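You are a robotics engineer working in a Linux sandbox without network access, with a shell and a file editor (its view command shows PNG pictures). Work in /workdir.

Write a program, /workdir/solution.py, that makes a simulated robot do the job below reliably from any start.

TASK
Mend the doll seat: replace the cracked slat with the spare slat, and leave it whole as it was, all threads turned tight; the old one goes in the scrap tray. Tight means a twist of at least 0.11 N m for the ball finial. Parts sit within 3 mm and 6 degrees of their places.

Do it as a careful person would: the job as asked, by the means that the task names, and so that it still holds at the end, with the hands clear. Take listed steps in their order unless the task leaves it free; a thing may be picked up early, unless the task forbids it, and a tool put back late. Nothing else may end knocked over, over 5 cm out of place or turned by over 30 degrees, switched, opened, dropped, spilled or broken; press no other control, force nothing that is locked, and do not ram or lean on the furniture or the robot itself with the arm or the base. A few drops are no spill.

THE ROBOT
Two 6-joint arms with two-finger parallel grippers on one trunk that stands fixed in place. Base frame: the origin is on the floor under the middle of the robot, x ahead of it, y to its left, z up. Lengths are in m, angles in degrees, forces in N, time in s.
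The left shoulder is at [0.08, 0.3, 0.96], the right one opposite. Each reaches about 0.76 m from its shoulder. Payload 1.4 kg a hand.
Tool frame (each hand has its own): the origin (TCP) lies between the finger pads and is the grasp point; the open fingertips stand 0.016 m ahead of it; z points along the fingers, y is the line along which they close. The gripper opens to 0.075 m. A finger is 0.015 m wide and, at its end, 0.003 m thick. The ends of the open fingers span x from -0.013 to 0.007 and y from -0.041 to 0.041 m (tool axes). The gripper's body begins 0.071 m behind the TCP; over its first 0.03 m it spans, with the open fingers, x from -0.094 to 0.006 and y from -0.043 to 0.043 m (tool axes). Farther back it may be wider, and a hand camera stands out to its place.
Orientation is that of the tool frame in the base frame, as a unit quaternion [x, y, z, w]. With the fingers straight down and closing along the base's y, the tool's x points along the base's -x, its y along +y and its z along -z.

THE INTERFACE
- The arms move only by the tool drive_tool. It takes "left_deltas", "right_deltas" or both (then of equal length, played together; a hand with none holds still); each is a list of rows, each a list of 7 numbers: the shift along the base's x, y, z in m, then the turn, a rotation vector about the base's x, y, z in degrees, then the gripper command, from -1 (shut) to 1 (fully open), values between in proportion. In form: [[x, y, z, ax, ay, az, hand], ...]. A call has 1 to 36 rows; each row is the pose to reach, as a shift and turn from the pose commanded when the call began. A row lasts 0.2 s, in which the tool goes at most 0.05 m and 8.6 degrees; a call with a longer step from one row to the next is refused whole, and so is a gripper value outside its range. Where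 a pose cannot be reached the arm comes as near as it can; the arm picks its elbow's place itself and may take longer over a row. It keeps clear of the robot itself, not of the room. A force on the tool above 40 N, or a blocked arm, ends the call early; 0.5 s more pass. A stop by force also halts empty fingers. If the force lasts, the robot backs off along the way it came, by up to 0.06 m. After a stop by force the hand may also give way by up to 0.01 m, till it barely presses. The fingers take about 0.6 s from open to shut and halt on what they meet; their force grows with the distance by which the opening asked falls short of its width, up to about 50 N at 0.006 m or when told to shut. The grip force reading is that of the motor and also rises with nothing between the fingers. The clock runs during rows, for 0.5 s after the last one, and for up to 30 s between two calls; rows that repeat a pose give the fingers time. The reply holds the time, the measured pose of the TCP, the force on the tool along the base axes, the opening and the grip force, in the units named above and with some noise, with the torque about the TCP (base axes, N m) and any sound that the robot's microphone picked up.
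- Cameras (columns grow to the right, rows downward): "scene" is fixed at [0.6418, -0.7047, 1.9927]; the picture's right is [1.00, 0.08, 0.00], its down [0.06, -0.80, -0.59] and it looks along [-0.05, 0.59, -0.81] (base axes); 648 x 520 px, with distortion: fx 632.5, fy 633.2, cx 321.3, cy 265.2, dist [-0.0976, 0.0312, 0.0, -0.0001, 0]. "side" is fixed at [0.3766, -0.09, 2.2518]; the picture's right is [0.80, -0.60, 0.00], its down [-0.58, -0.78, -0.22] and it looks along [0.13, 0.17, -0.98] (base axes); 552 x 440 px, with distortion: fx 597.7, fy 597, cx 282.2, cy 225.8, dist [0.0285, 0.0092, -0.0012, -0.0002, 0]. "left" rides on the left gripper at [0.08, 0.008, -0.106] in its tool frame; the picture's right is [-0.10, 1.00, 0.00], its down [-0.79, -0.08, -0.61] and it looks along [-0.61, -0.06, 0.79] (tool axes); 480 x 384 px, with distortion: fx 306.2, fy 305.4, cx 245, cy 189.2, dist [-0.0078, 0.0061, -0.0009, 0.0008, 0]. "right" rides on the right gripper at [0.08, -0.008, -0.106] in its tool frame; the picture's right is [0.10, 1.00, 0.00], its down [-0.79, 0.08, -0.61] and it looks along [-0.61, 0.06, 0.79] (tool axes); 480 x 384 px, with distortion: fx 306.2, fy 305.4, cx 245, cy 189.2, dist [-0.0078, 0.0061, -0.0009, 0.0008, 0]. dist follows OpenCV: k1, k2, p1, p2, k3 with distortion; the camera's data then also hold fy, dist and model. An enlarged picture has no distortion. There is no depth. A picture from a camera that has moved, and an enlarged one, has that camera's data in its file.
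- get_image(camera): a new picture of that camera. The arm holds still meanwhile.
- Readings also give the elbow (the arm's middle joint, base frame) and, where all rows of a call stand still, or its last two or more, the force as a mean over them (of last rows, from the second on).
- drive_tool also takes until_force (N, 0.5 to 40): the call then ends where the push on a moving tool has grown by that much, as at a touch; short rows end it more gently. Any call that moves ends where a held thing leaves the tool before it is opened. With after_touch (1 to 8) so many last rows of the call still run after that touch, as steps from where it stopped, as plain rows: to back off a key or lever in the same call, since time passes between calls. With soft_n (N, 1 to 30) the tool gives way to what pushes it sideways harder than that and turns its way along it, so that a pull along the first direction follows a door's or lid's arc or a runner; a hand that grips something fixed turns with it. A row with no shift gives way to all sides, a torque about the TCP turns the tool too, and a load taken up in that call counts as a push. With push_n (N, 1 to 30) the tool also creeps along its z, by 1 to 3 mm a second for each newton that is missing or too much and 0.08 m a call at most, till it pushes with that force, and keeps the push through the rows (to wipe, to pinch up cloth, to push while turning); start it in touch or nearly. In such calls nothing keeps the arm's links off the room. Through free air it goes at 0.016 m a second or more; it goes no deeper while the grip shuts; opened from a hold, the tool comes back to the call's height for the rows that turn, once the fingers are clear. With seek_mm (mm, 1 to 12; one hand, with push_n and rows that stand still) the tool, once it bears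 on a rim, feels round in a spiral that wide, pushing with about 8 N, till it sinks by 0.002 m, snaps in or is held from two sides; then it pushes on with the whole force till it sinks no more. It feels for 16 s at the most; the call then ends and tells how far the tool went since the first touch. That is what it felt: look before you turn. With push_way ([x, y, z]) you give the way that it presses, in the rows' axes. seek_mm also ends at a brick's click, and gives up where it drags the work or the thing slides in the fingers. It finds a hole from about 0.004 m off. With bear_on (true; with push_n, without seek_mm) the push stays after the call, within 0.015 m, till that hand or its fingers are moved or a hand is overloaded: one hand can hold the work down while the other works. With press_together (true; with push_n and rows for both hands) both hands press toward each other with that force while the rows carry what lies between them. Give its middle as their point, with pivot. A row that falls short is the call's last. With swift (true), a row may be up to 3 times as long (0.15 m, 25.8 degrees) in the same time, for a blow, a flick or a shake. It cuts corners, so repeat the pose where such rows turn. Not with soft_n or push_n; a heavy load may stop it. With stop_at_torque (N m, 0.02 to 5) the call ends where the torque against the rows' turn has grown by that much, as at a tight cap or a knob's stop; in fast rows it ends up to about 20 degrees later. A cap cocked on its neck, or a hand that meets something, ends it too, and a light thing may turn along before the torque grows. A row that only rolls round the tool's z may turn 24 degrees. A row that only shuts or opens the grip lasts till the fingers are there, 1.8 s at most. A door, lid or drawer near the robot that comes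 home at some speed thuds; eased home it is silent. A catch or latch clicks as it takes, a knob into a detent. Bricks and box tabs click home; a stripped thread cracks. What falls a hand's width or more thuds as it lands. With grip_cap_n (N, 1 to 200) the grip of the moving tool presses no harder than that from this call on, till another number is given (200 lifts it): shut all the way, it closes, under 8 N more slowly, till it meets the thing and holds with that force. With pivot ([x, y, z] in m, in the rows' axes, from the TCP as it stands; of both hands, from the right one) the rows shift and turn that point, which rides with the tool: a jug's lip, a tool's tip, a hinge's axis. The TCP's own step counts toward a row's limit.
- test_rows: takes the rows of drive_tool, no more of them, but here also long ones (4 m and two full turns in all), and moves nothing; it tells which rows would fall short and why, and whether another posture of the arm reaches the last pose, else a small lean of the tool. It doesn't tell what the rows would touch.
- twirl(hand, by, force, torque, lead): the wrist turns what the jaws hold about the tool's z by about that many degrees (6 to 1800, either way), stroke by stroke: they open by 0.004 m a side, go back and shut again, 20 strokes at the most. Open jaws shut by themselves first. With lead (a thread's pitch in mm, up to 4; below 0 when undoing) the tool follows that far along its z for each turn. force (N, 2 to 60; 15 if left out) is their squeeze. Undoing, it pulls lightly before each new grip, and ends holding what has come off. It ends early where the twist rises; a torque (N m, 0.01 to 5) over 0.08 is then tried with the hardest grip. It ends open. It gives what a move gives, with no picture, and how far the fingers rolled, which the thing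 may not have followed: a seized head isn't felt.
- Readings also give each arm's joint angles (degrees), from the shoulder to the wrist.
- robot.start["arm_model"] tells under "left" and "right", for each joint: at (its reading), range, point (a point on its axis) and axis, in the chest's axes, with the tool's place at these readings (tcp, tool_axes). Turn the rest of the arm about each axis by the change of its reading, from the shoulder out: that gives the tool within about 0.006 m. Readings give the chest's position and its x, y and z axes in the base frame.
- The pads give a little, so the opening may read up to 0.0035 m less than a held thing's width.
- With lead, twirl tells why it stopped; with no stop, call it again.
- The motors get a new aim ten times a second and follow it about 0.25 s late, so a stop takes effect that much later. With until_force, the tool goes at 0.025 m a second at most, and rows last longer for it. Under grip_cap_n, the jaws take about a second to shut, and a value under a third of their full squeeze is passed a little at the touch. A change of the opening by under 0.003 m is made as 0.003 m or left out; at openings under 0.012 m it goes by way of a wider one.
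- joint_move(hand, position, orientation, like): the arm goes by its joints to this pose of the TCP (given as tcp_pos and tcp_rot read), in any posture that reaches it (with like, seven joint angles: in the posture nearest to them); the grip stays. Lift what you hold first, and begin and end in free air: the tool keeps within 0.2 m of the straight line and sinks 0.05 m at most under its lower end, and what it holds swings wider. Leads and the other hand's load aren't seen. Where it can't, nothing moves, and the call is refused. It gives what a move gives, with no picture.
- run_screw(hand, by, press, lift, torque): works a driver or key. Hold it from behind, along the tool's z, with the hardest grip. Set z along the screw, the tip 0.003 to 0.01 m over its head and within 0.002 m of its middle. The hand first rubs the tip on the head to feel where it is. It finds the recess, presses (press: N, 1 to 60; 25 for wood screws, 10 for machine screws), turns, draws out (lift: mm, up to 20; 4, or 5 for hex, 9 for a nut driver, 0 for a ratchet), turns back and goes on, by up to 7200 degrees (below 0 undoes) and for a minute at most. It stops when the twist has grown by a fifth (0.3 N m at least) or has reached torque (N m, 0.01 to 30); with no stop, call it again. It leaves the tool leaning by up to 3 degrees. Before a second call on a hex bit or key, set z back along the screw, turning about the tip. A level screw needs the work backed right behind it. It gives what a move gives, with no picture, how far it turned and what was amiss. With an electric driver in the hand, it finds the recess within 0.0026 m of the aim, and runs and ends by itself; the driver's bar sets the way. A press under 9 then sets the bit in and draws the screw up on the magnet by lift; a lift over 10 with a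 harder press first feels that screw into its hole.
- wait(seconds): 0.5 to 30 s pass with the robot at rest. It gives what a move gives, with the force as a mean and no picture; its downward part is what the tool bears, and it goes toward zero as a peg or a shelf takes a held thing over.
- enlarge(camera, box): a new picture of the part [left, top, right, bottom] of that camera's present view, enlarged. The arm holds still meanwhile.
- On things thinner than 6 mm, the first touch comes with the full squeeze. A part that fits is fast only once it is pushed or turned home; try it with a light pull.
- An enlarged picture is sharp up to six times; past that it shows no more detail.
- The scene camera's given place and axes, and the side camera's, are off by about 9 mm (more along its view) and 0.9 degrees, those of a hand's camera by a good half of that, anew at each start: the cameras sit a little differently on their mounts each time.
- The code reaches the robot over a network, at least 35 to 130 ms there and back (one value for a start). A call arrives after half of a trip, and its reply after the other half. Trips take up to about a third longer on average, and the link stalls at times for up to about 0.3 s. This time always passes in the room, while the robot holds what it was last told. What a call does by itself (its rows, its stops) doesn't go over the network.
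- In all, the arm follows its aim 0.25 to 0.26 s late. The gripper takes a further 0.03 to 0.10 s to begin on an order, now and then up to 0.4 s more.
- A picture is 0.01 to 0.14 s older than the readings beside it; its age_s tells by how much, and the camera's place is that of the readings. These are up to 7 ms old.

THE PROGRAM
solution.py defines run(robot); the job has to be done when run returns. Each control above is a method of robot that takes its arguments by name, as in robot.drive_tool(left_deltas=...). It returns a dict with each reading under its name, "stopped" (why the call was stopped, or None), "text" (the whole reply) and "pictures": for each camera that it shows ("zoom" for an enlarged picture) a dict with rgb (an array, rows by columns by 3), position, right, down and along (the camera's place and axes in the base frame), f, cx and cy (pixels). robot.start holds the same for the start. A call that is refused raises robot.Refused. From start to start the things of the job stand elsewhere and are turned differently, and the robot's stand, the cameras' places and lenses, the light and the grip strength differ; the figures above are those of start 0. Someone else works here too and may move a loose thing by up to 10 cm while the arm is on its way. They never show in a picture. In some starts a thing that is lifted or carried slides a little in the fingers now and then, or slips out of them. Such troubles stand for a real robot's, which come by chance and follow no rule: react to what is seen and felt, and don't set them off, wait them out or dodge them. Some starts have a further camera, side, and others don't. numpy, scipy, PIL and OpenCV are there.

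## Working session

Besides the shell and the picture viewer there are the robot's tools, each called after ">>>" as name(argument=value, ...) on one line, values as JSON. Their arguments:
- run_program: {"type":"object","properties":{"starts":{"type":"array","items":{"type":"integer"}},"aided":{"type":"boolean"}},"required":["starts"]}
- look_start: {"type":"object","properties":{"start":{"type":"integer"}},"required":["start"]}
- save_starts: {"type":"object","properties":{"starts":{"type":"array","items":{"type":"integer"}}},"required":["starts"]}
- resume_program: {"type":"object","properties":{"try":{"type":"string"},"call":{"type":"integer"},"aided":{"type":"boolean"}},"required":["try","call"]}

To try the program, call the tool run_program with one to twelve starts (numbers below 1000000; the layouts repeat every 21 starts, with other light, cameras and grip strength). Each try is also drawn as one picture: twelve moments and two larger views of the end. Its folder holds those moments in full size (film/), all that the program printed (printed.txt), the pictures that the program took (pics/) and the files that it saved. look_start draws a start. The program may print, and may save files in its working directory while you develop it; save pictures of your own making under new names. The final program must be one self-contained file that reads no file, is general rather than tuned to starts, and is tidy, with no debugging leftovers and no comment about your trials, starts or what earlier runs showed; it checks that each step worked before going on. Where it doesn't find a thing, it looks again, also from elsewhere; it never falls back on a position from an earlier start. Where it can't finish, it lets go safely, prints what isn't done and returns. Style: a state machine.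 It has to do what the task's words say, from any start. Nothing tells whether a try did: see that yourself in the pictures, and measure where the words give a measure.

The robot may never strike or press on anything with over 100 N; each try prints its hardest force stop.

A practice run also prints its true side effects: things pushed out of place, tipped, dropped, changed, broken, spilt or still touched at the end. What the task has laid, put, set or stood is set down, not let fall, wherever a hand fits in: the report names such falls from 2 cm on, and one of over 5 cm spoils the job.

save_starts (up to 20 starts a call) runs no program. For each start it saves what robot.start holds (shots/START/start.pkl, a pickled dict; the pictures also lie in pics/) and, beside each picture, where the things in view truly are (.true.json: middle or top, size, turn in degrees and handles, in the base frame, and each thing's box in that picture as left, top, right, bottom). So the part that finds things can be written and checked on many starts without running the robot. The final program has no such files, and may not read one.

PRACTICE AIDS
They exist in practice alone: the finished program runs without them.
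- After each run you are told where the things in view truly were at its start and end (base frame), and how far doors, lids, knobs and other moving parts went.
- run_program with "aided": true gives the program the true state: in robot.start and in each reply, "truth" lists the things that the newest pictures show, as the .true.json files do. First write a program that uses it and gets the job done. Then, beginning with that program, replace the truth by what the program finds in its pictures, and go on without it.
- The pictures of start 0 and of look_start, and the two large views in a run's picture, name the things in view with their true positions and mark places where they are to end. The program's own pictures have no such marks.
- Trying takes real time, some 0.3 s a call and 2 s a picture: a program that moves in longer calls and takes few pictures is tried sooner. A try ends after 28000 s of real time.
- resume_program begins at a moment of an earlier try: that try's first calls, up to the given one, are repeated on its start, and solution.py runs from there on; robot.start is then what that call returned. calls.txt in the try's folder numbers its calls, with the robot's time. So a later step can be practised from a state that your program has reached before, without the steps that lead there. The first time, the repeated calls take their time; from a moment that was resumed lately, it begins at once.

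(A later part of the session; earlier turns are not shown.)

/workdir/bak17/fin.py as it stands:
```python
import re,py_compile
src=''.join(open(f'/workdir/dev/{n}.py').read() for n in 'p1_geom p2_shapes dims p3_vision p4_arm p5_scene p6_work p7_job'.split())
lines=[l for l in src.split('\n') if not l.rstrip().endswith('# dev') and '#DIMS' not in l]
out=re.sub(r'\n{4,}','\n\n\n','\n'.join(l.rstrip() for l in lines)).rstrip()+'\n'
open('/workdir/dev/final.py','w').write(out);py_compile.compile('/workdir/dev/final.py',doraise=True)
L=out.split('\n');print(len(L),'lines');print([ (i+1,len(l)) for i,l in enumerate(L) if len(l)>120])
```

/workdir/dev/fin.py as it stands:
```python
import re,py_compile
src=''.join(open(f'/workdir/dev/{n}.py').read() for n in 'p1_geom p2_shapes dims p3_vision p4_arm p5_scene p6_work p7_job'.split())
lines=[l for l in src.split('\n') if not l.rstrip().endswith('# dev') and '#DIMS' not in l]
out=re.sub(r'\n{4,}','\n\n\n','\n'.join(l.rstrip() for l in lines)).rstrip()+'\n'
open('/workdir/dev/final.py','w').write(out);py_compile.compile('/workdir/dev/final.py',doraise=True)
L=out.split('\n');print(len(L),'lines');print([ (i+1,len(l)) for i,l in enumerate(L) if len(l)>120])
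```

```bash
cd /workdir/dev; python3 fin.py; python3 lint.py; wc final.py; diff final.py ../bak17/final.py | head -150; ls /workdir; ls /workdir/runs 2>/dev/null | tail -15
```

```text
2660 lines
[]
unused globals []
unused attrs set()
unused locals guesses {'score'}
[]
  2659  15804 131516 final.py
574c574
<     """The likeliest allowed places of a ball with its middle at this height: round, pale and smoothly shaded."""
---
>     """The likeliest allowed places of a pale ball with its middle at this height, judged by its round outline."""
580,588c580,585
<     outs = [radius * (np.cos(a) * across + np.sin(a) * np.cross(rays, across)) for a in np.arange(16) * np.pi / 8]
< 
<     def ring(image, share):
<         return np.array([read_image(image, view.project(middles + share * out)) for out in outs])
< 
<     logs = np.log(cv2.GaussianBlur(view.rgb, (0, 0), 0.8) + 10)
<     inner, outer, pale = ring(logs, 0.8), ring(logs, 1.2), ring(view.maps[IVORY], 0.8).mean(0)
<     outline = np.percentile(np.linalg.norm(inner - outer, axis=3), 25, axis=0)
<     rough = np.linalg.norm(inner - (np.roll(inner, 1, 0) + np.roll(inner, -1, 0)) / 2, axis=3).mean(0)
---
>     image, steps, pale = np.log(cv2.GaussianBlur(view.rgb, (0, 0), 0.8) + 10), [], []
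>     for angle in np.arange(16) * np.pi / 8:
>         out = radius * (np.cos(angle) * across + np.sin(angle) * np.cross(rays, across))
>         inner, outer = view.project(middles + 0.8 * out), view.project(middles + 1.2 * out)
>         steps.append(np.linalg.norm(read_image(image, inner) - read_image(image, outer), axis=2))
>         pale.append(read_image(view.maps[IVORY], inner))
591c588
<     scores = outline * pale / (1 + 40 * rough) * (1 - cv2.resize(hidden, pixels.shape[1::-1]))
---
>     scores = np.percentile(steps, 25, axis=0) * np.mean(pale, axis=0) * (1 - cv2.resize(hidden, pixels.shape[1::-1]))
1788d1784
<         lanes += [(x, y, STAND_TOP) for y in (0.06, 0, -0.06) for x in (0, 0.035)] + [(0.2, 0.3, 0)]
2484,2485d2479
<             if np.linalg.norm(part.world[:2, 3] - part.last_seen) > 0.03:   # a new place: the best grip comes first
<                 del self.failures[self.fetch, part]
2572,2573c2566
<             edges = [grip @ shift(0.007, 0, 0.011) for grip in part.kind.edges[:16] if taker.offers(grip)]
<             grips = part.kind.under + edges + [grip @ turn(y=-12) for grip in edges[:2]]
---
>             grips = part.kind.under + [grip @ shift(z=0.012) for grip in part.kind.edges[:16] if taker.offers(grip)]
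__pycache__
bak13
bak14
bak15
bak16
bak17
dev
pics
runs
shots
solution.py
start0
v
073_start84
073_start86
073_start87
074_start108
074_start88
074_start89
074_start90
074_start91
074_start92
074_start93
074_start94
074_start95
074_start96
074_start97
074_start99
```

View /workdir/runs/074_start89/film.png

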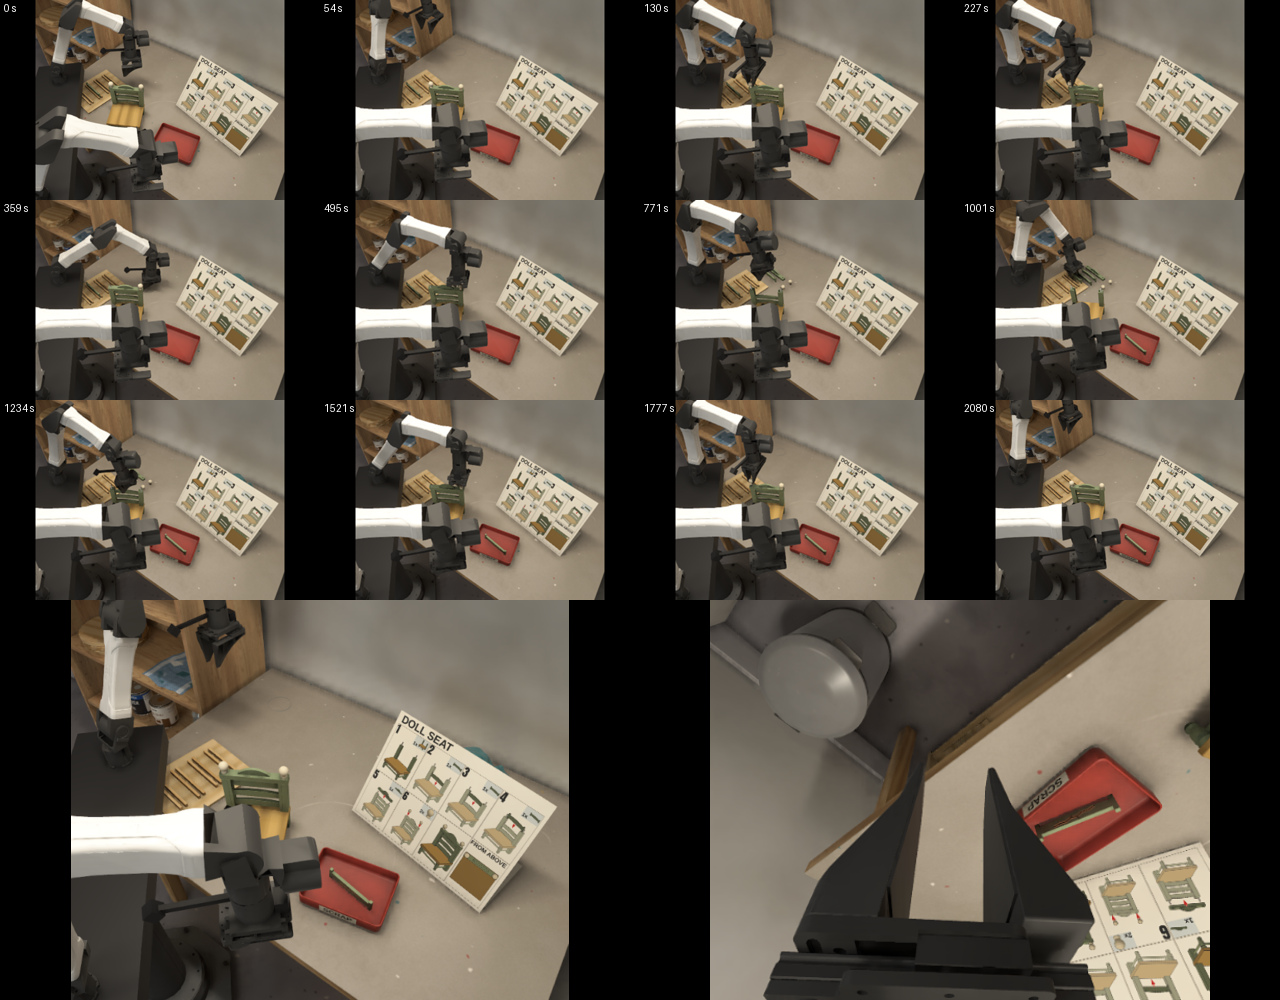

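```bash
cd /workdir/dev; cat ../runs/074_start89/printed.txt | tail -30; ls ../runs/074_start89 | head; sed -n 2250,2660p final.py
```

```text
Done: the seat is mended.
calls.txt
film
film.png
pics
printed.txt
solution.py
            stroke = self.stroke(finial, angle, HARD if finial.tight else GENTLE)
            if finial.tight:
                stroke.advance(0.5, self.steadying(finial))
                stroke.advance(20, self.steadying(finial))
                finial.tight = False
            stroke.advance(angle, 2 * DOWN, ease=True)
            self.turned(finial, stroke.done)
            if finial.undone > THREAD - 0.5 * MM and self.comes_off(finial):
                return self.clasp(finial, finial.grip)
            finial.tight = finial.undone > THREAD + 0.2 * MM
            if finial.undone > 1.7 * THREAD:
                break
        finial.undone = THREAD / 2
        raise Trouble(f"the {finial.name} does not come off")

    def comes_off(self, finial):
        """Whether the gripped finial is off its thread; if it may be, a small lift shows whether the seat stays."""
        arm, scene, lowest = self.arm, self.scene, finial.home[2, 3]
        self.look()
        before, begin = finial.local[2, 3], arm.tool
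        for _ in range(2):
            self.measure(finial)
        seen = scene.on_seat(finial)[2, 3] - lowest
        aside = (finial.world[:3, 3] - carry(scene.seat.world, finial.home[:3, 3])) @ (arm.tool @ arm.mount)[:3, 0]
        if finial.undone > THREAD - 0.18 * MM or seen > THREAD + 2.2 * MM or abs(aside) > 1.6 * MM:
            arm.move(raised(arm.tool, 0.008), speed=0.02)
            height = scene.apart(finial, self.look(*self.details(finial), blur=12.0))[2, 3] - lowest
            if height > min(seen + 3 * MM, THREAD + 5 * MM):
                return True
            arm.move(begin, speed=0.02)
        scene.put_home(finial, before)
        return False

    def start_thread(self, finial):
        """Give the entered finial its first turn before the fingers leave it."""
        self.scene.put_home(finial, finial.home[2, 3] + THREAD)
        finial.undone = THREAD
        _, *ends = self.sweep(finial)
        stroke = self.stroke(finial, ends[0] - ends[1], GENTLE)
        stroke.advance(ends[1] - ends[0], 4 * DOWN, ease=True)
        self.turned(finial, stroke.done)
        if self.comes_off(finial):
            raise Trouble(f"the {finial.name} has not caught on its thread")

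    def screw(self, finial):
        """Turn the finial down its stud till it is tight, and leave it."""
        while finial.undone > 1.0 * MM:
            angle = max(self.surround(finial, -1), -360 * (finial.undone - 0.9 * MM) / PITCH)
            stroke = self.stroke(finial, angle, GENTLE)
            stroke.advance(angle, 4 * DOWN, ease=True)
            self.turned(finial, stroke.done)
        angles, idle = self.idle_twist(finial)
        while not finial.tight:
            if finial.undone < -4 * MM:
                raise Trouble(f"the {finial.name} does not get tight")
            stroke, felt = self.stroke(finial, self.surround(finial, -1), HARD), [0.0]
            while not stroke.finished and not finial.tight:
                twist = stroke.advance(np.clip((TIGHT - felt[-1]) / THREAD_RATE * 0.7, 2.5, 12), self.steadying(finial))
                felt.append(twist - np.interp(-stroke.done, angles, idle))
                finial.tight = min(felt[-2:]) > 0.85 * TIGHT and felt[-1] > TIGHT
            self.arm.relax()
            self.turned(finial, stroke.done)
        self.let_go(finial, self.scene.put_home)

    def idle_twist(self, finial):
        """What the wrist's own friction reads along a stroke with open fingers, by angle."""
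        angle = self.surround(finial, -1)
        stroke, readings = Stroke(self.arm, carry(finial.world, BALL), angle, np.zeros(3)), []
        while not stroke.finished:
            twist = stroke.advance(12, np.zeros(3))
            readings.append((-stroke.done, twist))
        return np.transpose(readings)


# ---------------------------------------------------------------- the job

# Where the hands look from: bearing and distance from the shoulder, height, heading of the camera.
LEFT_VIEWS = [(40, 0.34, 0.98, 0), (38, 0.33, 1.02, -95), (20, 0.28, 1.03, -55), (-20, 0.27, 1.03, 0),
              (-15, 0.30, 1.02, 95), (20, 0.36, 1.02, 110)]
MORE_LEFT_VIEWS = [(35, 0.42, 1.03, 60), (30, 0.50, 1.05, -70), (5, 0.42, 1.05, 10), (-20, 0.50, 1.05, 80),
                   (-35, 0.38, 1.03, -20), (-30, 0.33, 1.0, -130)]
RIGHT_VIEWS = [(12, 0.42, 1.0, 10), (30, 0.42, 1.0, 10), (20, 0.36, 1.0, 0), (35, 0.42, 1.0, 30), (15, 0.38, 1.0, 50)]
MORE_RIGHT_VIEWS = [(5, 0.42, 1.05, -10), (40, 0.48, 1.05, 70), (45, 0.48, 1.05, -20)]
LEFT_REST, RIGHT_REST = (40, 0.34, 1.0, 0), (0, 0.3, 1.0, 0)
MOST_FAILURES, MOST_VISITS = 5, 12


def pick(options, choice):
    """One of the first few options, another for each new attempt; None if there are none."""
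    options = list(islice(options, choice + 1))
    return options[choice % len(options)] if options else None


class Job:
    """The state machine: what is known of the parts decides which state comes next."""

    def __init__(self, robot):
        self.link = Link(robot)
        left, right = Arm(self.link, "left"), Arm(self.link, "right")
        self.scene = Scene([left, right])
        self.left, self.right = Worker(left, self.scene, LEFT_REST), Worker(right, self.scene, RIGHT_REST)
        self.cracked = self.seat_place = None
        self.upset = self.inspected = False
        self.failures, self.visits, self.attempt = Counter(), Counter(), 0

    def run(self):
        while (step := self.next_step()) and self.failures[step] < MOST_FAILURES and self.visits[step] < MOST_VISITS:
            self.perform(step)
        if step:
            self.give_up()
        left_over = self.left_over()
        print("Not done: " + "; ".join(left_over) if left_over else "Done: the seat is mended.")

    def perform(self, step):
        """Go through one state; trouble in it leads to recover, and then to another attempt."""
        state, *arguments = step
        self.attempt = self.failures[step]
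        self.scene.leeway = 6 * MM * self.attempt
        self.visits[step] += 1
        try:
            state(*arguments)
            del self.failures[step]
        except (Trouble, ValueError) as trouble:
            print(f"{state.__name__}: {trouble}")
            self.failures[step] += 1
            self.upset = True
            if isinstance(trouble, Missing) and trouble.thing.status != HELD:
                self.scene.lose(trouble.thing)

    def next_step(self):
        """The state that is due, with the part that it is about; None once all is done."""
        scene = self.scene
        if self.upset:
            return self.recover,
        if scene.lost:
            return self.search, scene.lost[0]
        if self.cracked is None:
            return self.find_crack,
        for worker in (self.left, self.right):
            if worker.load:
                return self.state_for_load(worker), worker.load
        if scene.work_place is None:
            return self.draw_near,
        for bar in (*scene.slats, scene.rail):
            fallen = bar.status == PARKED and not upright(bar.world)
            if fallen and not scene.spare.at_home and not self.failures[self.fetch, bar]:
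                return self.fetch, bar
        if self.cracked.status != SCRAPPED:
            for part in [*self.in_the_way(), self.cracked]:
                if part.status == SEATED:
                    return self.remove, part
            return self.fetch, self.cracked
        if to_do := self.to_do():
            part, seated = to_do[0], [other for other in self.order() if other.status == SEATED]
            if part.kind is FINIALS:
                return self.tighten if part in seated else self.fetch, part
            return (self.remove, seated[-1]) if seated and seated[-1] in to_do else (self.fetch, part)
        if self.displaced():
            return self.put_back,
        return None if self.inspected else (self.inspect,)

    def state_for_load(self, worker):
        """What is to be done with the part in this hand."""
        part = worker.load
        if worker is self.right:
            return self.scrap if part is self.cracked else self.hand_over
        if part.kind is not FINIALS and by_edges(part.grip):
            return self.hand_over if worker.offers(part.grip) else self.park
        if part is self.cracked:
            return self.hand_over
        due = self.cracked.status == SCRAPPED and part is self.to_do()[0]
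        return self.fit if due and worker.home_for(part) is not None else self.park

    def order(self):
        """The parts of the mended seat in the order in which they go in."""
        scene = self.scene
        slats = [scene.spare if slat is self.cracked else slat for slat in scene.slats]
        return [*slats, scene.rail, *scene.finials[::-1]]

    def to_do(self):
        """The same, from the first that is not yet in its place."""
        return list(dropwhile(lambda part: part.at_home and part.tight, self.order()))

    def in_the_way(self):
        """The parts that must come off before the cracked slat, in that order."""
        scene = self.scene
        return [*scene.finials, scene.rail, *scene.slats[:scene.slats.index(self.cracked):-1]]

    def displaced(self):
        """Whether the seat stands well off the place where it was found."""
        miss = gap(self.scene.seat.world @ shift(*SEAT_MIDDLE), self.seat_place @ shift(*SEAT_MIDDLE))
        return np.linalg.norm(miss[:2]) > 0.028 or abs(miss[5]) > 16 * DEG

    def left_over(self):
        """What is not done, in words."""
        if self.cracked is None:
            return ["the cracked slat has not been found, so the seat is as it was"]
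        parts = [part for part in self.scene.parts if part is not self.cracked]
        return (["the cracked slat is not in the scrap tray"] * (self.cracked.status != SCRAPPED)
                + [f"the {part.name} is not in its place" for part in parts if not part.at_home]
                + [f"the {part.name} is not tight" for part in parts if not part.tight]
                + ["the seat is not back where it stood"] * bool(self.displaced()))

    # ---- states

    def search(self, _):
        """Look over the table with both hands for whatever has no known place; from more sides on a new attempt."""
        scene, first = self.scene, self.seat_place is None
        more = self.attempt > 0 or not first
        left = self.left.tour(LEFT_VIEWS + MORE_LEFT_VIEWS * more)
        self.left.rest()
        right = self.right.tour(RIGHT_VIEWS + MORE_RIGHT_VIEWS * (self.attempt > 0))
        self.right.rest()
        for shots in (left, right):
            if first and not shots[0].arm.calibrated:
                shots[0].arm.calibrate(shots)
        seat_lost = not scene.seat.known
        for thing, shots in ((scene.stand, left), (scene.seat, left), (scene.tray, right)):
            if not thing.known and not scene.find(thing, shots if first and not more else left + right):
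                raise Missing(thing)
        if scene.stand.world[:2, 1] @ (scene.stand.world[:2, 3] - self.left.arm.chain.points[0][:2]) < 0:
            scene.stand.place(scene.stand.local @ turn(z=180), sigma=scene.stand.sigma)
        if first:
            for blur in (20.0, 10.0):
                scene.adjust(left + right, blur)
            scene.finials.sort(key=lambda part: np.linalg.norm(part.world[:3, 3] - self.left.arm.chain.points[0]))
            self.seat_place = scene.seat.world
            scene.spare.place(scene.stand.world)
            scene.spare.last_seen, scene.spare.stray = scene.stand.world[:2, 3], 0.16
        elif seat_lost:
            scene.work_place = None
        for part in scene.lost:
            if not scene.find_part(part, left + right):
                raise Missing(part)
            if np.linalg.norm(part.world[:2, 3] - part.last_seen) > 0.03:   # a new place: the best grip comes first
                del self.failures[self.fetch, part]

    def find_crack(self):
        """See which slat has a line across its face."""
        scene = self.scene
        view = self.left.face_seat(self.attempt).views[-1]
        scores = [blemish(view, slat) for slat in scene.slats]
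        if max(scores) < (3 - 0.4 * self.attempt) * sorted(scores)[-2]:
            raise Trouble("no slat is plainly cracked")
        self.cracked = scene.slats[int(np.argmax(scores))]
        self.cracked.name, scene.spare.home = "cracked slat", self.cracked.home

    def draw_near(self):
        """Bring the seat within easy reach."""
        scene = self.scene
        place = self.left.work_place()
        if scene.rail.at_home and not np.allclose(place, scene.seat.world):
            self.left.slide_seat(place)
        scene.work_place = scene.seat.world

    def remove(self, part):
        """Take a part off the seat."""
        if part.kind is FINIALS:
            self.left.unscrew(part)
        else:
            grip = pick(self.left.seat_grips(part, part.home), self.attempt)
            if grip is None:
                raise Trouble(f"the {part.name} is out of reach")
            self.left.take(part, grip)
        self.left.draw_out(part)

    def park(self, part):
        """Set the part in the left hand aside."""
        place = pick(self.left.free_places(part), 3 * self.attempt)
        if place is None:
            raise Trouble(f"there is no room for the {part.name}")
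        self.left.set_down(part, place)

    def fetch(self, part):
        """Pick a part up from the table, by a grip that serves for the next step if there is one."""
        if part.unsure:
            self.left.examine(part)
        left, right, frame = self.left, self.right, part.world
        good, makeshift = left.table_grips(part, frame)
        options = [*product([left], good), *product([left], makeshift)]
        if part.kind is not FINIALS and not upright(frame):
            good, makeshift = right.table_grips(part, frame)
            options = [*product([right], good + makeshift * (part is self.cracked)), *options]
        elif part is self.cracked:
            options = [*product([right], part.kind.grips), *options]
        option = pick((option for option in options if option[0].lifts(part, option[1], frame)), self.attempt)
        if option is None:
            raise Trouble(f"the {part.name} is out of reach")
        worker, grip = option
        if worker is right:
            left.rest()
        worker.take(part, grip)
        worker.lift()

    def fit(self, part):
        """Put the part in the left hand into the seat."""
        home = self.left.home_for(part)
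        if part.kind is FINIALS:
            self.left.perch(part, home)
            self.left.start_thread(part)
        else:
            self.left.enter(part, home)
            self.left.slide_home(part, home)
            self.scene.gauge(part, self.left.face_seat(self.attempt))

    def tighten(self, finial):
        self.left.screw(finial)

    def hand_over(self, part):
        """Pass a slat or the rail, held flat between the shoulders, to the other hand."""
        giver, taker = (self.left, self.right) if self.left.load else (self.right, self.left)
        giver.focus = part
        giver.fly(self.meeting(part, giver, taker)[0] @ part.grip)
        giver.measure(part)
        taker.take_over(part, self.meeting(part, giver, taker)[1])
        giver.withdraw()
        taker.measure(part)
        taker.arm.forget(1.0)

    def meeting(self, part, giver, taker):
        """A pose of the part, over the table if that can be, and a grip on it for the hand that takes it."""
        if taker is self.right:
            edges = [grip @ shift(0.007, 0, 0.011) for grip in part.kind.edges[:16] if taker.offers(grip)]
            grips = part.kind.under + edges + [grip @ turn(y=-12) for grip in edges[:2]]
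        else:
            grips = taker.table_grips(part, np.eye(4))[0] + part.kind.grips
        hand = hand_bodies(part.grip, part.width(part.grip) + 2 * MARGIN)
        grips = [grip for grip in grips if grip[0, 0] * part.grip[0, 0] > 0
                 and clearance(hand_bodies(grip, part.width(grip) + 2 * MARGIN), hand) > 6 * MM]
        between = (self.scene.seat.world[:2, 3] + self.scene.tray.world[:2, 3]) / 2
        spots = [share * between + (1 - share) * np.array([0.4, 0]) for share in (0.7, 0.35, 0)]
        slants = product((0, 20, 35), (0, 15, -15)) if by_edges(part.grip) else [(0, 0)]
        frames = [shift(*spot, 1.1) @ turn(z=yaw) @ turn(y=-pitch) @ turn(x=roll)
                  for (pitch, roll), spot, yaw in product(slants, spots, (0, 15, -15))]

        def squared(grip):
            """The part turned so that both cameras look ahead along it, and each hand comes from its own side."""
            sense = turn(z=180 * (grip[0, 0] > 0))
            leftward = (sense @ (grip - part.grip))[:3, 2] * (1 if taker is self.right else -1)
            return turn(x=-np.arctan2(leftward[2], leftward[1]) / DEG) @ sense

        def ease(option):
            frame, grip = option
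            tools = (giver, frame @ part.grip), (taker, frame @ grip)
            if min(tilt(tool) for _, tool in tools) < 70:
                return -90.0
            return min(EASY, *(worker.arm.ease(tool @ shift(z=-back)) for worker, tool in tools for back in (0, 0.08)))

        options = [(frame @ squared(grip), grip) for grip in grips for frame in frames]
        best = next((option for option in options if ease(option) >= EASY), None)
        best = best or max(options, key=ease, default=None)
        if best is None or ease(best) < 3:
            raise Trouble(f"the hands find no way to pass the {part.name}")
        return best

    def scrap(self, slat):
        """Set the cracked slat down in the tray."""
        self.right.lay_in_tray(slat)
        self.right.rest()

    def put_back(self):
        """Slide the seat back to where it was found."""
        self.left.slide_seat(self.seat_place)

    def inspect(self):
        """See that every part is down in its place, and take the hands clear."""
        for part in self.order():
            part.place(part.home, part.parent, spread(1, 1, 3, 1, 1, 1))
        fit = self.left.face_seat(self.attempt)
        for part in self.order():
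            found, expected = fit.support(part)
            if found < 0.4 * expected - 4 or part.local[2, 3] - part.home[2, 3] > 4.5 * MM:
                raise Missing(part, "in its place")
            self.scene.put_home(part)
        self.left.rest()
        self.inspected = True

    def recover(self):
        """After trouble: see what the hands still hold, and get them clear of the seat and of each other."""
        scene = self.scene
        for worker in (self.left, self.right):
            if worker.load:
                worker.arm.close(HARD)
                if worker.has_slipped():
                    scene.lose(worker.load)
            if not worker.load:
                worker.withdraw()
                worker.arm.forget(1.0)
        part = self.left.load
        if part and scene.engaged(part):
            self.left.focus = scene.seat
            if self.attempt < 2:
                self.left.measure(part)
                self.left.draw_out(part)
            else:
                self.left.let_go(part, partial(scene.put_home, height=scene.on_seat(part)[2, 3]))
        self.upset = False

    def give_up(self):
        """Set down whatever the hands hold and take them clear."""
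        for worker, state in ((self.left, self.park), (self.right, self.scrap)):
            self.perform((self.recover,))
            for last_resort in (state, worker.lower_and_open):
                if worker.load:
                    self.perform((last_resort, worker.load))
        self.perform((self.recover,))


def run(robot):
    Job(robot).run()
```

```bash
cd /workdir/dev; cp final.py ../solution.py; mkdir -p ../bak18; cp *.py *.sh ../bak18/; cd ..; python3 -c "import solution; print('ok')"
```

```text
ok
```

>>> run_program(starts=[93,98,100,101,102,103,104,105,106,107,109,110])

```text
start 93: the program ran to its end; ended at 2350 s after 1569 calls; force stops 0; side effects: none; picture: runs/076_start93/film.png
truly, at the start (base frame, m): doll seat frame middle [0.404, 0.051, 0.815], turned -10.0 degrees; spare slat middle [0.196, 0.278, 0.746], turned -32.0 degrees; back slat middle [0.414, 0.109, 0.835], turned -10.0 degrees; back slat middle [0.414, 0.109, 0.869], turned -10.0 degrees; top rail middle [0.414, 0.109, 0.903], turned -10.0 degrees; ball finial middle [0.343, 0.121, 0.916], turned -10.0 degrees; ball finial middle [0.485, 0.096, 0.916], turned -10.0 degrees; cracked slat middle [0.414, 0.109, 0.801], turned -10.0 degrees; scrap top [0.622, -0.154, 0.724], turned -61.0 degrees; slat stand middle [0.212, 0.304, 0.73], turned -32.0 degrees; scrap tray middle [0.622, -0.154, 0.737], turned -61.0 degrees
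truly, at the end (base frame, m): 
Done: the seat is mended.

start 98: the program ran to its end; ended at 2227 s after 1445 calls; force stops 0; side effects: none; picture: runs/076_start98/film.png
truly, at the start (base frame, m): doll seat frame middle [0.436, 0.119, 0.815], turned -87.0 degrees; spare slat middle [0.27, 0.366, 0.746], turned -61.0 degrees; back slat middle [0.495, 0.122, 0.835], turned -87.0 degrees; back slat middle [0.495, 0.122, 0.869], turned -87.0 degrees; top rail middle [0.495, 0.122, 0.903], turned -87.0 degrees; ball finial middle [0.492, 0.194, 0.916], turned -87.0 degrees; ball finial middle [0.498, 0.05, 0.916], turned -87.0 degrees; cracked slat middle [0.495, 0.122, 0.801], turned -87.0 degrees; scrap top [0.691, -0.104, 0.724], turned -23.0 degrees; slat stand middle [0.296, 0.381, 0.73], turned -61.0 degrees; scrap tray middle [0.691, -0.104, 0.737], turned -23.0 degrees
truly, at the end (base frame, m): doll seat frame middle [0.441, 0.118, 0.815], turned -87.0 degrees; spare slat middle [0.5, 0.12, 0.801], turned -88.0 degrees; back slat middle [0.499, 0.12, 0.835], turned -87.0 degrees; back slat middle [0.499, 0.12, 0.869], turned -87.0 degrees; top rail middle [0.499, 0.121, 0.903], turned -87.0 degrees; ball finial middle [0.497, 0.192, 0.916], turned -70.0 degrees; ball finial middle [0.503, 0.048, 0.916], turned -53.0 degrees; cracked slat middle [0.701, -0.092, 0.728], turned 111.0 degrees; scrap top [0.695, -0.103, 0.724], turned -23.0 degrees; slat stand middle [0.297, 0.381, 0.73], turned -61.0 degrees
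Done: the seat is mended.

start 100: the program ran to its end; ended at 2531 s after 1664 calls; force stops 0; side effects: none; picture: runs/076_start100/film.png
truly, at the start (base frame, m): doll seat frame middle [0.429, 0.099, 0.815], turned -64.0 degrees; spare slat middle [0.22, 0.299, 0.746], turned -38.0 degrees; back slat middle [0.482, 0.125, 0.835], turned -64.0 degrees; back slat middle [0.482, 0.125, 0.869], turned -64.0 degrees; top rail middle [0.482, 0.125, 0.903], turned -64.0 degrees; ball finial middle [0.45, 0.19, 0.916], turned -64.0 degrees; ball finial middle [0.514, 0.061, 0.916], turned -64.0 degrees; cracked slat middle [0.482, 0.125, 0.801], turned -64.0 degrees; scrap top [0.709, -0.148, 0.724], turned -77.0 degrees; slat stand middle [0.238, 0.322, 0.73], turned -38.0 degrees; scrap tray middle [0.709, -0.148, 0.737], turned -77.0 degrees
truly, at the end (base frame, m): doll seat frame middle [0.429, 0.106, 0.815], turned -64.0 degrees; spare slat middle [0.483, 0.131, 0.801], turned -64.0 degrees; back slat middle [0.482, 0.131, 0.835], turned -64.0 degrees; back slat middle [0.482, 0.132, 0.869], turned -64.0 degrees; top rail middle [0.482, 0.132, 0.903], turned -64.0 degrees; ball finial middle [0.451, 0.196, 0.916], turned -131.0 degrees; ball finial middle [0.514, 0.067, 0.916], turned -18.0 degrees; cracked slat middle [0.7, -0.12, 0.728], turned -61.0 degrees; scrap top [0.709, -0.148, 0.724], turned -77.0 degrees; slat stand middle [0.238, 0.322, 0.73], turned -38.0 degrees
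scrap: the cracked slat is not down in the tray
Done: the seat is mended.

start 101: the program ran to its end; ended at 2494 s after 1769 calls; force stops 0; side effects: none; picture: runs/076_start101/film.png
truly, at the start (base frame, m): doll seat frame middle [0.468, 0.306, 0.815], turned -86.0 degrees; spare slat middle [0.21, 0.453, 0.746], turned -46.0 degrees; back slat middle [0.527, 0.311, 0.835], turned -86.0 degrees; back slat middle [0.527, 0.311, 0.869], turned -86.0 degrees; top rail middle [0.527, 0.311, 0.903], turned -86.0 degrees; ball finial middle [0.521, 0.382, 0.916], turned -86.0 degrees; ball finial middle [0.532, 0.239, 0.916], turned -86.0 degrees; cracked slat middle [0.527, 0.311, 0.801], turned -86.0 degrees; scrap top [0.654, 0.015, 0.724], turned -67.0 degrees; slat stand middle [0.231, 0.474, 0.73], turned -46.0 degrees; scrap tray middle [0.654, 0.015, 0.737], turned -67.0 degrees
truly, at the end (base frame, m): doll seat frame middle [0.467, 0.312, 0.815], turned -85.0 degrees; spare slat middle [0.525, 0.317, 0.801], turned -85.0 degrees; back slat middle [0.525, 0.316, 0.835], turned -85.0 degrees; back slat middle [0.525, 0.316, 0.869], turned -85.0 degrees; top rail middle [0.525, 0.317, 0.903], turned -85.0 degrees; ball finial middle [0.519, 0.389, 0.916], turned 104.0 degrees; ball finial middle [0.532, 0.245, 0.916], turned -22.0 degrees; cracked slat middle [0.669, 0.016, 0.728], turned 114.0 degrees; scrap top [0.653, 0.014, 0.724], turned -67.0 degrees; slat stand middle [0.233, 0.475, 0.73], turned -46.0 degrees
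fit: the left finial does not go on its stud
Done: the seat is mended.

start 102: the program ran to its end; ended at 2372 s after 1487 calls; force stops 1, the hardest at 56 N; side effects: none; picture: runs/076_start102/film.png
truly, at the start (base frame, m): doll seat frame middle [0.388, 0.084, 0.815], turned 18.0 degrees; spare slat middle [0.2, 0.285, 0.746], turned -48.0 degrees; back slat middle [0.37, 0.14, 0.835], turned 18.0 degrees; back slat middle [0.37, 0.14, 0.869], turned 18.0 degrees; top rail middle [0.37, 0.14, 0.903], turned 18.0 degrees; ball finial middle [0.301, 0.118, 0.916], turned 18.0 degrees; ball finial middle [0.438, 0.162, 0.916], turned 18.0 degrees; cracked slat middle [0.37, 0.14, 0.801], turned 18.0 degrees; scrap top [0.585, -0.113, 0.724], turned -55.0 degrees; slat stand middle [0.222, 0.305, 0.73], turned -48.0 degrees; scrap tray middle [0.585, -0.113, 0.737], turned -55.0 degrees
truly, at the end (base frame, m): doll seat frame middle [0.386, 0.075, 0.815], turned 14.0 degrees; spare slat middle [0.372, 0.133, 0.801], turned 14.0 degrees; back slat middle [0.372, 0.133, 0.835], turned 14.0 degrees; back slat middle [0.372, 0.133, 0.869], turned 14.0 degrees; top rail middle [0.372, 0.132, 0.903], turned 15.0 degrees; ball finial middle [0.302, 0.115, 0.916], turned 126.0 degrees; ball finial middle [0.441, 0.15, 0.916], turned 122.0 degrees; cracked slat middle [0.582, -0.128, 0.741], turned 123.0 degrees; scrap top [0.584, -0.113, 0.724], turned -55.0 degrees; slat stand middle [0.223, 0.306, 0.73], turned -48.0 degrees; scrap tray middle [0.584, -0.113, 0.737], turned -55.0 degrees
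fetch: the right finial is not to be seen
fetch: the left arm was stopped: stopped in row 12 (left hand): the force on the tool passed its limit at 56 N (the readings are from after the stop); the commanded pose is now the measured one
Done: the seat is mended.

start 103: the program ran to its end; ended at 1865 s after 1168 calls; force stops 0; side effects: none; picture: runs/076_start103/film.png
truly, at the start (base frame, m): doll seat frame middle [0.513, 0.309, 0.815], turned 12.0 degrees; spare slat middle [0.216, 0.444, 0.746], turned -63.0 degrees; back slat middle [0.501, 0.367, 0.835], turned 12.0 degrees; back slat middle [0.501, 0.367, 0.869], turned 12.0 degrees; top rail middle [0.501, 0.367, 0.903], turned 12.0 degrees; ball finial middle [0.43, 0.352, 0.916], turned 12.0 degrees; ball finial middle [0.571, 0.382, 0.916], turned 12.0 degrees; cracked slat middle [0.501, 0.367, 0.801], turned 12.0 degrees; scrap top [0.61, -0.006, 0.724], turned -46.0 degrees; slat stand middle [0.243, 0.457, 0.73], turned -63.0 degrees; glue bottle middle [0.28, 0.945, 1.106], turned -45.0 degrees; scrap tray middle [0.61, -0.006, 0.737], turned -46.0 degrees
truly, at the end (base frame, m): doll seat frame middle [0.507, 0.322, 0.815], turned 12.0 degrees; spare slat middle [0.496, 0.379, 0.801], turned -169.0 degrees; back slat middle [0.496, 0.379, 0.835], turned 12.0 degrees; back slat middle [0.496, 0.379, 0.869], turned 11.0 degrees; top rail middle [0.545, 0.515, 0.736], turned -64.0 degrees; ball finial middle [0.337, 0.404, 0.744], turned 137.0 degrees; ball finial middle [0.692, 0.208, 0.732], turned -78.0 degrees; cracked slat middle [0.645, -0.019, 0.728], turned 109.0 degrees; scrap top [0.616, -0.005, 0.724], turned -46.0 degrees; slat stand middle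 [0.243, 0.457, 0.73], turned -63.0 degrees; glue bottle middle [0.28, 0.945, 1.106], turned -45.0 degrees
remove: the left finial is not between the fingers
search: the left finial is not to be seen
fetch: the top rail is not to be seen
fetch: the top rail is out of reach
fetch: the top rail is out of reach
fetch: the top rail is out of reach
fetch: the top rail is out of reach
fetch: the top rail is out of reach
Not done: the top rail is not in its place; the right finial is not in its place; the left finial is not in its place; the right finial is not tight; the left finial is not tight

start 104: the program ran to its end; ended at 2505 s after 1657 calls; force stops 0; side effects: none; picture: runs/076_start104/film.png
truly, at the start (base frame, m): doll seat frame middle [0.44, 0.114, 0.815], turned -101.0 degrees; spare slat middle [0.315, 0.363, 0.746], turned -49.0 degrees; back slat middle [0.498, 0.102, 0.835], turned -101.0 degrees; back slat middle [0.498, 0.102, 0.869], turned -101.0 degrees; top rail middle [0.498, 0.102, 0.903], turned -101.0 degrees; ball finial middle [0.512, 0.173, 0.916], turned -101.0 degrees; ball finial middle [0.484, 0.032, 0.916], turned -101.0 degrees; cracked slat middle [0.498, 0.102, 0.801], turned -101.0 degrees; scrap top [0.704, -0.069, 0.724], turned -26.0 degrees; slat stand middle [0.337, 0.383, 0.73], turned -49.0 degrees; scrap tray middle [0.704, -0.069, 0.737], turned -26.0 degrees
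truly, at the end (base frame, m): doll seat frame middle [0.447, 0.121, 0.815], turned -102.0 degrees; spare slat middle [0.504, 0.107, 0.801], turned -103.0 degrees; back slat middle [0.504, 0.107, 0.835], turned -102.0 degrees; back slat middle [0.505, 0.108, 0.869], turned -102.0 degrees; top rail middle [0.504, 0.108, 0.903], turned -102.0 degrees; ball finial middle [0.52, 0.178, 0.916], turned -16.0 degrees; ball finial middle [0.489, 0.038, 0.916], turned -54.0 degrees; cracked slat middle [0.705, -0.078, 0.728], turned 108.0 degrees; scrap top [0.702, -0.07, 0.724], turned -25.0 degrees; slat stand middle [0.338, 0.383, 0.73], turned -49.0 degrees
fetch: the top rail is not to be seen
Done: the seat is mended.

start 105: the program ran to its end; ended at 1077 s after 617 calls; force stops 0; side effects: none; picture: runs/076_start105/film.png
truly, at the start (base frame, m): doll seat frame middle [0.509, 0.222, 0.815], turned 30.0 degrees; spare slat middle [0.203, 0.344, 0.746], turned -63.0 degrees; back slat middle [0.479, 0.273, 0.835], turned 30.0 degrees; back slat middle [0.479, 0.273, 0.869], turned 30.0 degrees; top rail middle [0.479, 0.273, 0.903], turned 30.0 degrees; ball finial middle [0.417, 0.237, 0.916], turned 30.0 degrees; ball finial middle [0.542, 0.309, 0.916], turned 30.0 degrees; cracked slat middle [0.479, 0.273, 0.801], turned 30.0 degrees; scrap top [0.683, -0.094, 0.724], turned -41.0 degrees; slat stand middle [0.23, 0.358, 0.73], turned -63.0 degrees; scrap tray middle [0.683, -0.094, 0.737], turned -41.0 degrees
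truly, at the end (base frame, m): doll seat frame middle [0.525, 0.237, 0.815], turned 35.0 degrees; spare slat middle [0.203, 0.344, 0.746], turned -63.0 degrees; back slat middle [0.397, 0.398, 0.737], turned -63.0 degrees; back slat middle [0.435, 0.412, 0.737], turned -64.0 degrees; top rail middle [0.469, 0.432, 0.736], turned -64.0 degrees; ball finial middle [0.502, 0.516, 0.735], turned 118.0 degrees; ball finial middle [0.525, 0.463, 0.735], turned 39.0 degrees; cracked slat middle [0.343, 0.416, 0.746], turned -64.0 degrees; scrap top [0.683, -0.094, 0.724], turned -41.0 degrees; slat stand middle [0.23, 0.358, 0.73], turned -63.0 degrees; glue bottle middle [0.28, 0.874, 1.106], turned -45.0 degrees
hand_over: the right arm cannot reach [0.569 0.084 1.1  ]
hand_over: the right arm cannot reach [0.567 0.084 1.101]
hand_over: the right arm cannot reach [0.563 0.082 1.097]
hand_over: the right arm cannot reach [0.566 0.08  1.101]
hand_over: the right arm cannot reach [0.563 0.083 1.102]
Not done: the cracked slat is not in the scrap tray; the middle slat is not in its place; the top slat is not in its place; the top rail is not in its place; the right finial is not in its place; the left finial is not in its place; the spare slat is not in its place; the right finial is not tight; the left finial is not tight

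start 106: the program ran to its end; ended at 2746 s after 1731 calls; force stops 0; side effects: none; picture: runs/076_start106/film.png
truly, at the start (base frame, m): doll seat frame middle [0.433, 0.063, 0.815], turned -55.0 degrees; spare slat middle [0.231, 0.272, 0.746], turned -38.0 degrees; back slat middle [0.481, 0.097, 0.835], turned -55.0 degrees; back slat middle [0.481, 0.097, 0.869], turned -55.0 degrees; top rail middle [0.481, 0.097, 0.903], turned -55.0 degrees; ball finial middle [0.44, 0.156, 0.916], turned -55.0 degrees; ball finial middle [0.523, 0.038, 0.916], turned -55.0 degrees; cracked slat middle [0.481, 0.097, 0.801], turned -55.0 degrees; scrap top [0.652, -0.16, 0.724], turned -47.0 degrees; slat stand middle [0.249, 0.296, 0.73], turned -38.0 degrees; scrap tray middle [0.652, -0.16, 0.737], turned -47.0 degrees
truly, at the end (base frame, m): doll seat frame middle [0.445, 0.061, 0.815], turned -54.0 degrees; spare slat middle [0.493, 0.095, 0.801], turned -54.0 degrees; back slat middle [0.493, 0.095, 0.835], turned -54.0 degrees; back slat middle [0.493, 0.096, 0.869], turned -54.0 degrees; top rail middle [0.493, 0.096, 0.903], turned -54.0 degrees; ball finial middle [0.451, 0.154, 0.916], turned 43.0 degrees; ball finial middle [0.535, 0.038, 0.916], turned -43.0 degrees; cracked slat middle [0.67, -0.185, 0.728], turned 102.0 degrees; scrap top [0.652, -0.16, 0.724], turned -47.0 degrees; slat stand middle [0.25, 0.296, 0.73], turned -38.0 degrees; scrap tray middle [0.652, -0.16, 0.737], turned -47.0 degrees
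fetch: the left arm was stopped: stopped in row 7 (left hand): the held thing left the tool; the commanded pose is now the measured one
Done: the seat is mended.

start 107: the program ran to its end; ended at 2571 s after 1645 calls; force stops 0; side effects: none; picture: runs/076_start107/film.png
truly, at the start (base frame, m): doll seat frame middle [0.501, 0.189, 0.815], turned -7.0 degrees; spare slat middle [0.256, 0.422, 0.746], turned -53.0 degrees; back slat middle [0.508, 0.248, 0.835], turned -7.0 degrees; back slat middle [0.508, 0.248, 0.869], turned -7.0 degrees; top rail middle [0.508, 0.248, 0.903], turned -7.0 degrees; ball finial middle [0.437, 0.257, 0.916], turned -7.0 degrees; ball finial middle [0.579, 0.239, 0.916], turned -7.0 degrees; cracked slat middle [0.508, 0.248, 0.801], turned -7.0 degrees; scrap top [0.688, -0.031, 0.724], turned -38.0 degrees; slat stand middle [0.28, 0.44, 0.73], turned -53.0 degrees; scrap tray middle [0.688, -0.031, 0.737], turned -38.0 degrees
truly, at the end (base frame, m): doll seat frame middle [0.502, 0.201, 0.815], turned -7.0 degrees; spare slat middle [0.509, 0.259, 0.801], turned -7.0 degrees; back slat middle [0.509, 0.259, 0.835], turned -7.0 degrees; back slat middle [0.509, 0.259, 0.869], turned -7.0 degrees; top rail middle [0.509, 0.26, 0.903], turned -7.0 degrees; ball finial middle [0.438, 0.268, 0.916], turned 105.0 degrees; ball finial middle [0.581, 0.251, 0.916], turned 30.0 degrees; cracked slat middle [0.705, -0.038, 0.728], turned 108.0 degrees; scrap top [0.688, -0.031, 0.724], turned -37.0 degrees; slat stand middle [0.28, 0.441, 0.73], turned -53.0 degrees; scrap tray middle [0.688, -0.031, 0.737], turned -37.0 degrees; doll seat leaflet middle [0.902, 0.144, 0.853], turned -37.0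 degrees
fetch: the left hand does not get where it should
Done: the seat is mended.

start 109: the program ran to its end; ended at 2820 s after 2010 calls; force stops 0; side effects: none; picture: runs/076_start109/film.png
truly, at the start (base frame, m): doll seat frame middle [0.444, 0.078, 0.815], turned 2.0 degrees; spare slat middle [0.199, 0.287, 0.746], turned -37.0 degrees; back slat middle [0.442, 0.137, 0.835], turned 2.0 degrees; back slat middle [0.442, 0.137, 0.869], turned 2.0 degrees; top rail middle [0.442, 0.137, 0.903], turned 2.0 degrees; ball finial middle [0.37, 0.134, 0.916], turned 2.0 degrees; ball finial middle [0.514, 0.14, 0.916], turned 2.0 degrees; cracked slat middle [0.442, 0.137, 0.801], turned 2.0 degrees; scrap top [0.636, -0.122, 0.724], turned -56.0 degrees; slat stand middle [0.216, 0.311, 0.73], turned -37.0 degrees; scrap tray middle [0.636, -0.122, 0.737], turned -56.0 degrees
truly, at the end (base frame, m): doll seat frame middle [0.451, 0.085, 0.815], turned 4.0 degrees; spare slat middle [0.446, 0.143, 0.801], turned 5.0 degrees; back slat middle [0.446, 0.143, 0.835], turned 4.0 degrees; back slat middle [0.445, 0.144, 0.869], turned 4.0 degrees; top rail middle [0.445, 0.143, 0.903], turned 4.0 degrees; ball finial middle [0.374, 0.138, 0.916], turned 98.0 degrees; ball finial middle [0.518, 0.149, 0.916], turned 76.0 degrees; cracked slat middle [0.628, -0.132, 0.728], turned 100.0 degrees; scrap top [0.636, -0.123, 0.724], turned -56.0 degrees; slat stand middle [0.217, 0.312, 0.73], turned -37.0 degrees; scrap tray middle [0.636, -0.123, 0.737], turned -56.0 degrees
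fit: the left finial does not go on its stud
fit: the left finial does not go on its stud
fit: the left finial does not go on its stud
Done: the seat is mended.

start 110: the program ran to its end; ended at 2008 s after 1285 calls; force stops 0; side effects: none; picture: runs/076_start110/film.png
truly, at the start (base frame, m): doll seat frame middle [0.385, 0.087, 0.815], turned -16.0 degrees; spare slat middle [0.209, 0.315, 0.746], turned -54.0 degrees; back slat middle [0.401, 0.144, 0.835], turned -16.0 degrees; back slat middle [0.401, 0.144, 0.869], turned -16.0 degrees; top rail middle [0.401, 0.144, 0.903], turned -16.0 degrees; ball finial middle [0.332, 0.164, 0.916], turned -16.0 degrees; ball finial middle [0.471, 0.124, 0.916], turned -16.0 degrees; cracked slat middle [0.401, 0.144, 0.801], turned -16.0 degrees; scrap top [0.601, -0.091, 0.724], turned -34.0 degrees; slat stand middle [0.233, 0.332, 0.73], turned -54.0 degrees; scrap tray middle [0.601, -0.091, 0.737], turned -34.0 degrees
truly, at the end (base frame, m): doll seat frame middle [0.384, 0.108, 0.815], turned -18.0 degrees; spare slat middle [0.403, 0.164, 0.801], turned -18.0 degrees; back slat middle [0.403, 0.163, 0.835], turned -18.0 degrees; back slat middle [0.403, 0.164, 0.869], turned -18.0 degrees; top rail middle [0.404, 0.164, 0.903], turned -18.0 degrees; ball finial middle [0.335, 0.187, 0.916], turned 85.0 degrees; ball finial middle [0.471, 0.141, 0.916], turned 84.0 degrees; cracked slat middle [0.597, -0.092, 0.741], turned -66.0 degrees; scrap top [0.6, -0.091, 0.724], turned -34.0 degrees; glue bottle middle [0.245, 0.839, 1.106], turned -45.0 degrees; slat stand middle [0.234, 0.333, 0.73], turned -54.0 degrees; scrap tray middle [0.6, -0.091, 0.737], turned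 -34.0 degrees
Done: the seat is mended.
```

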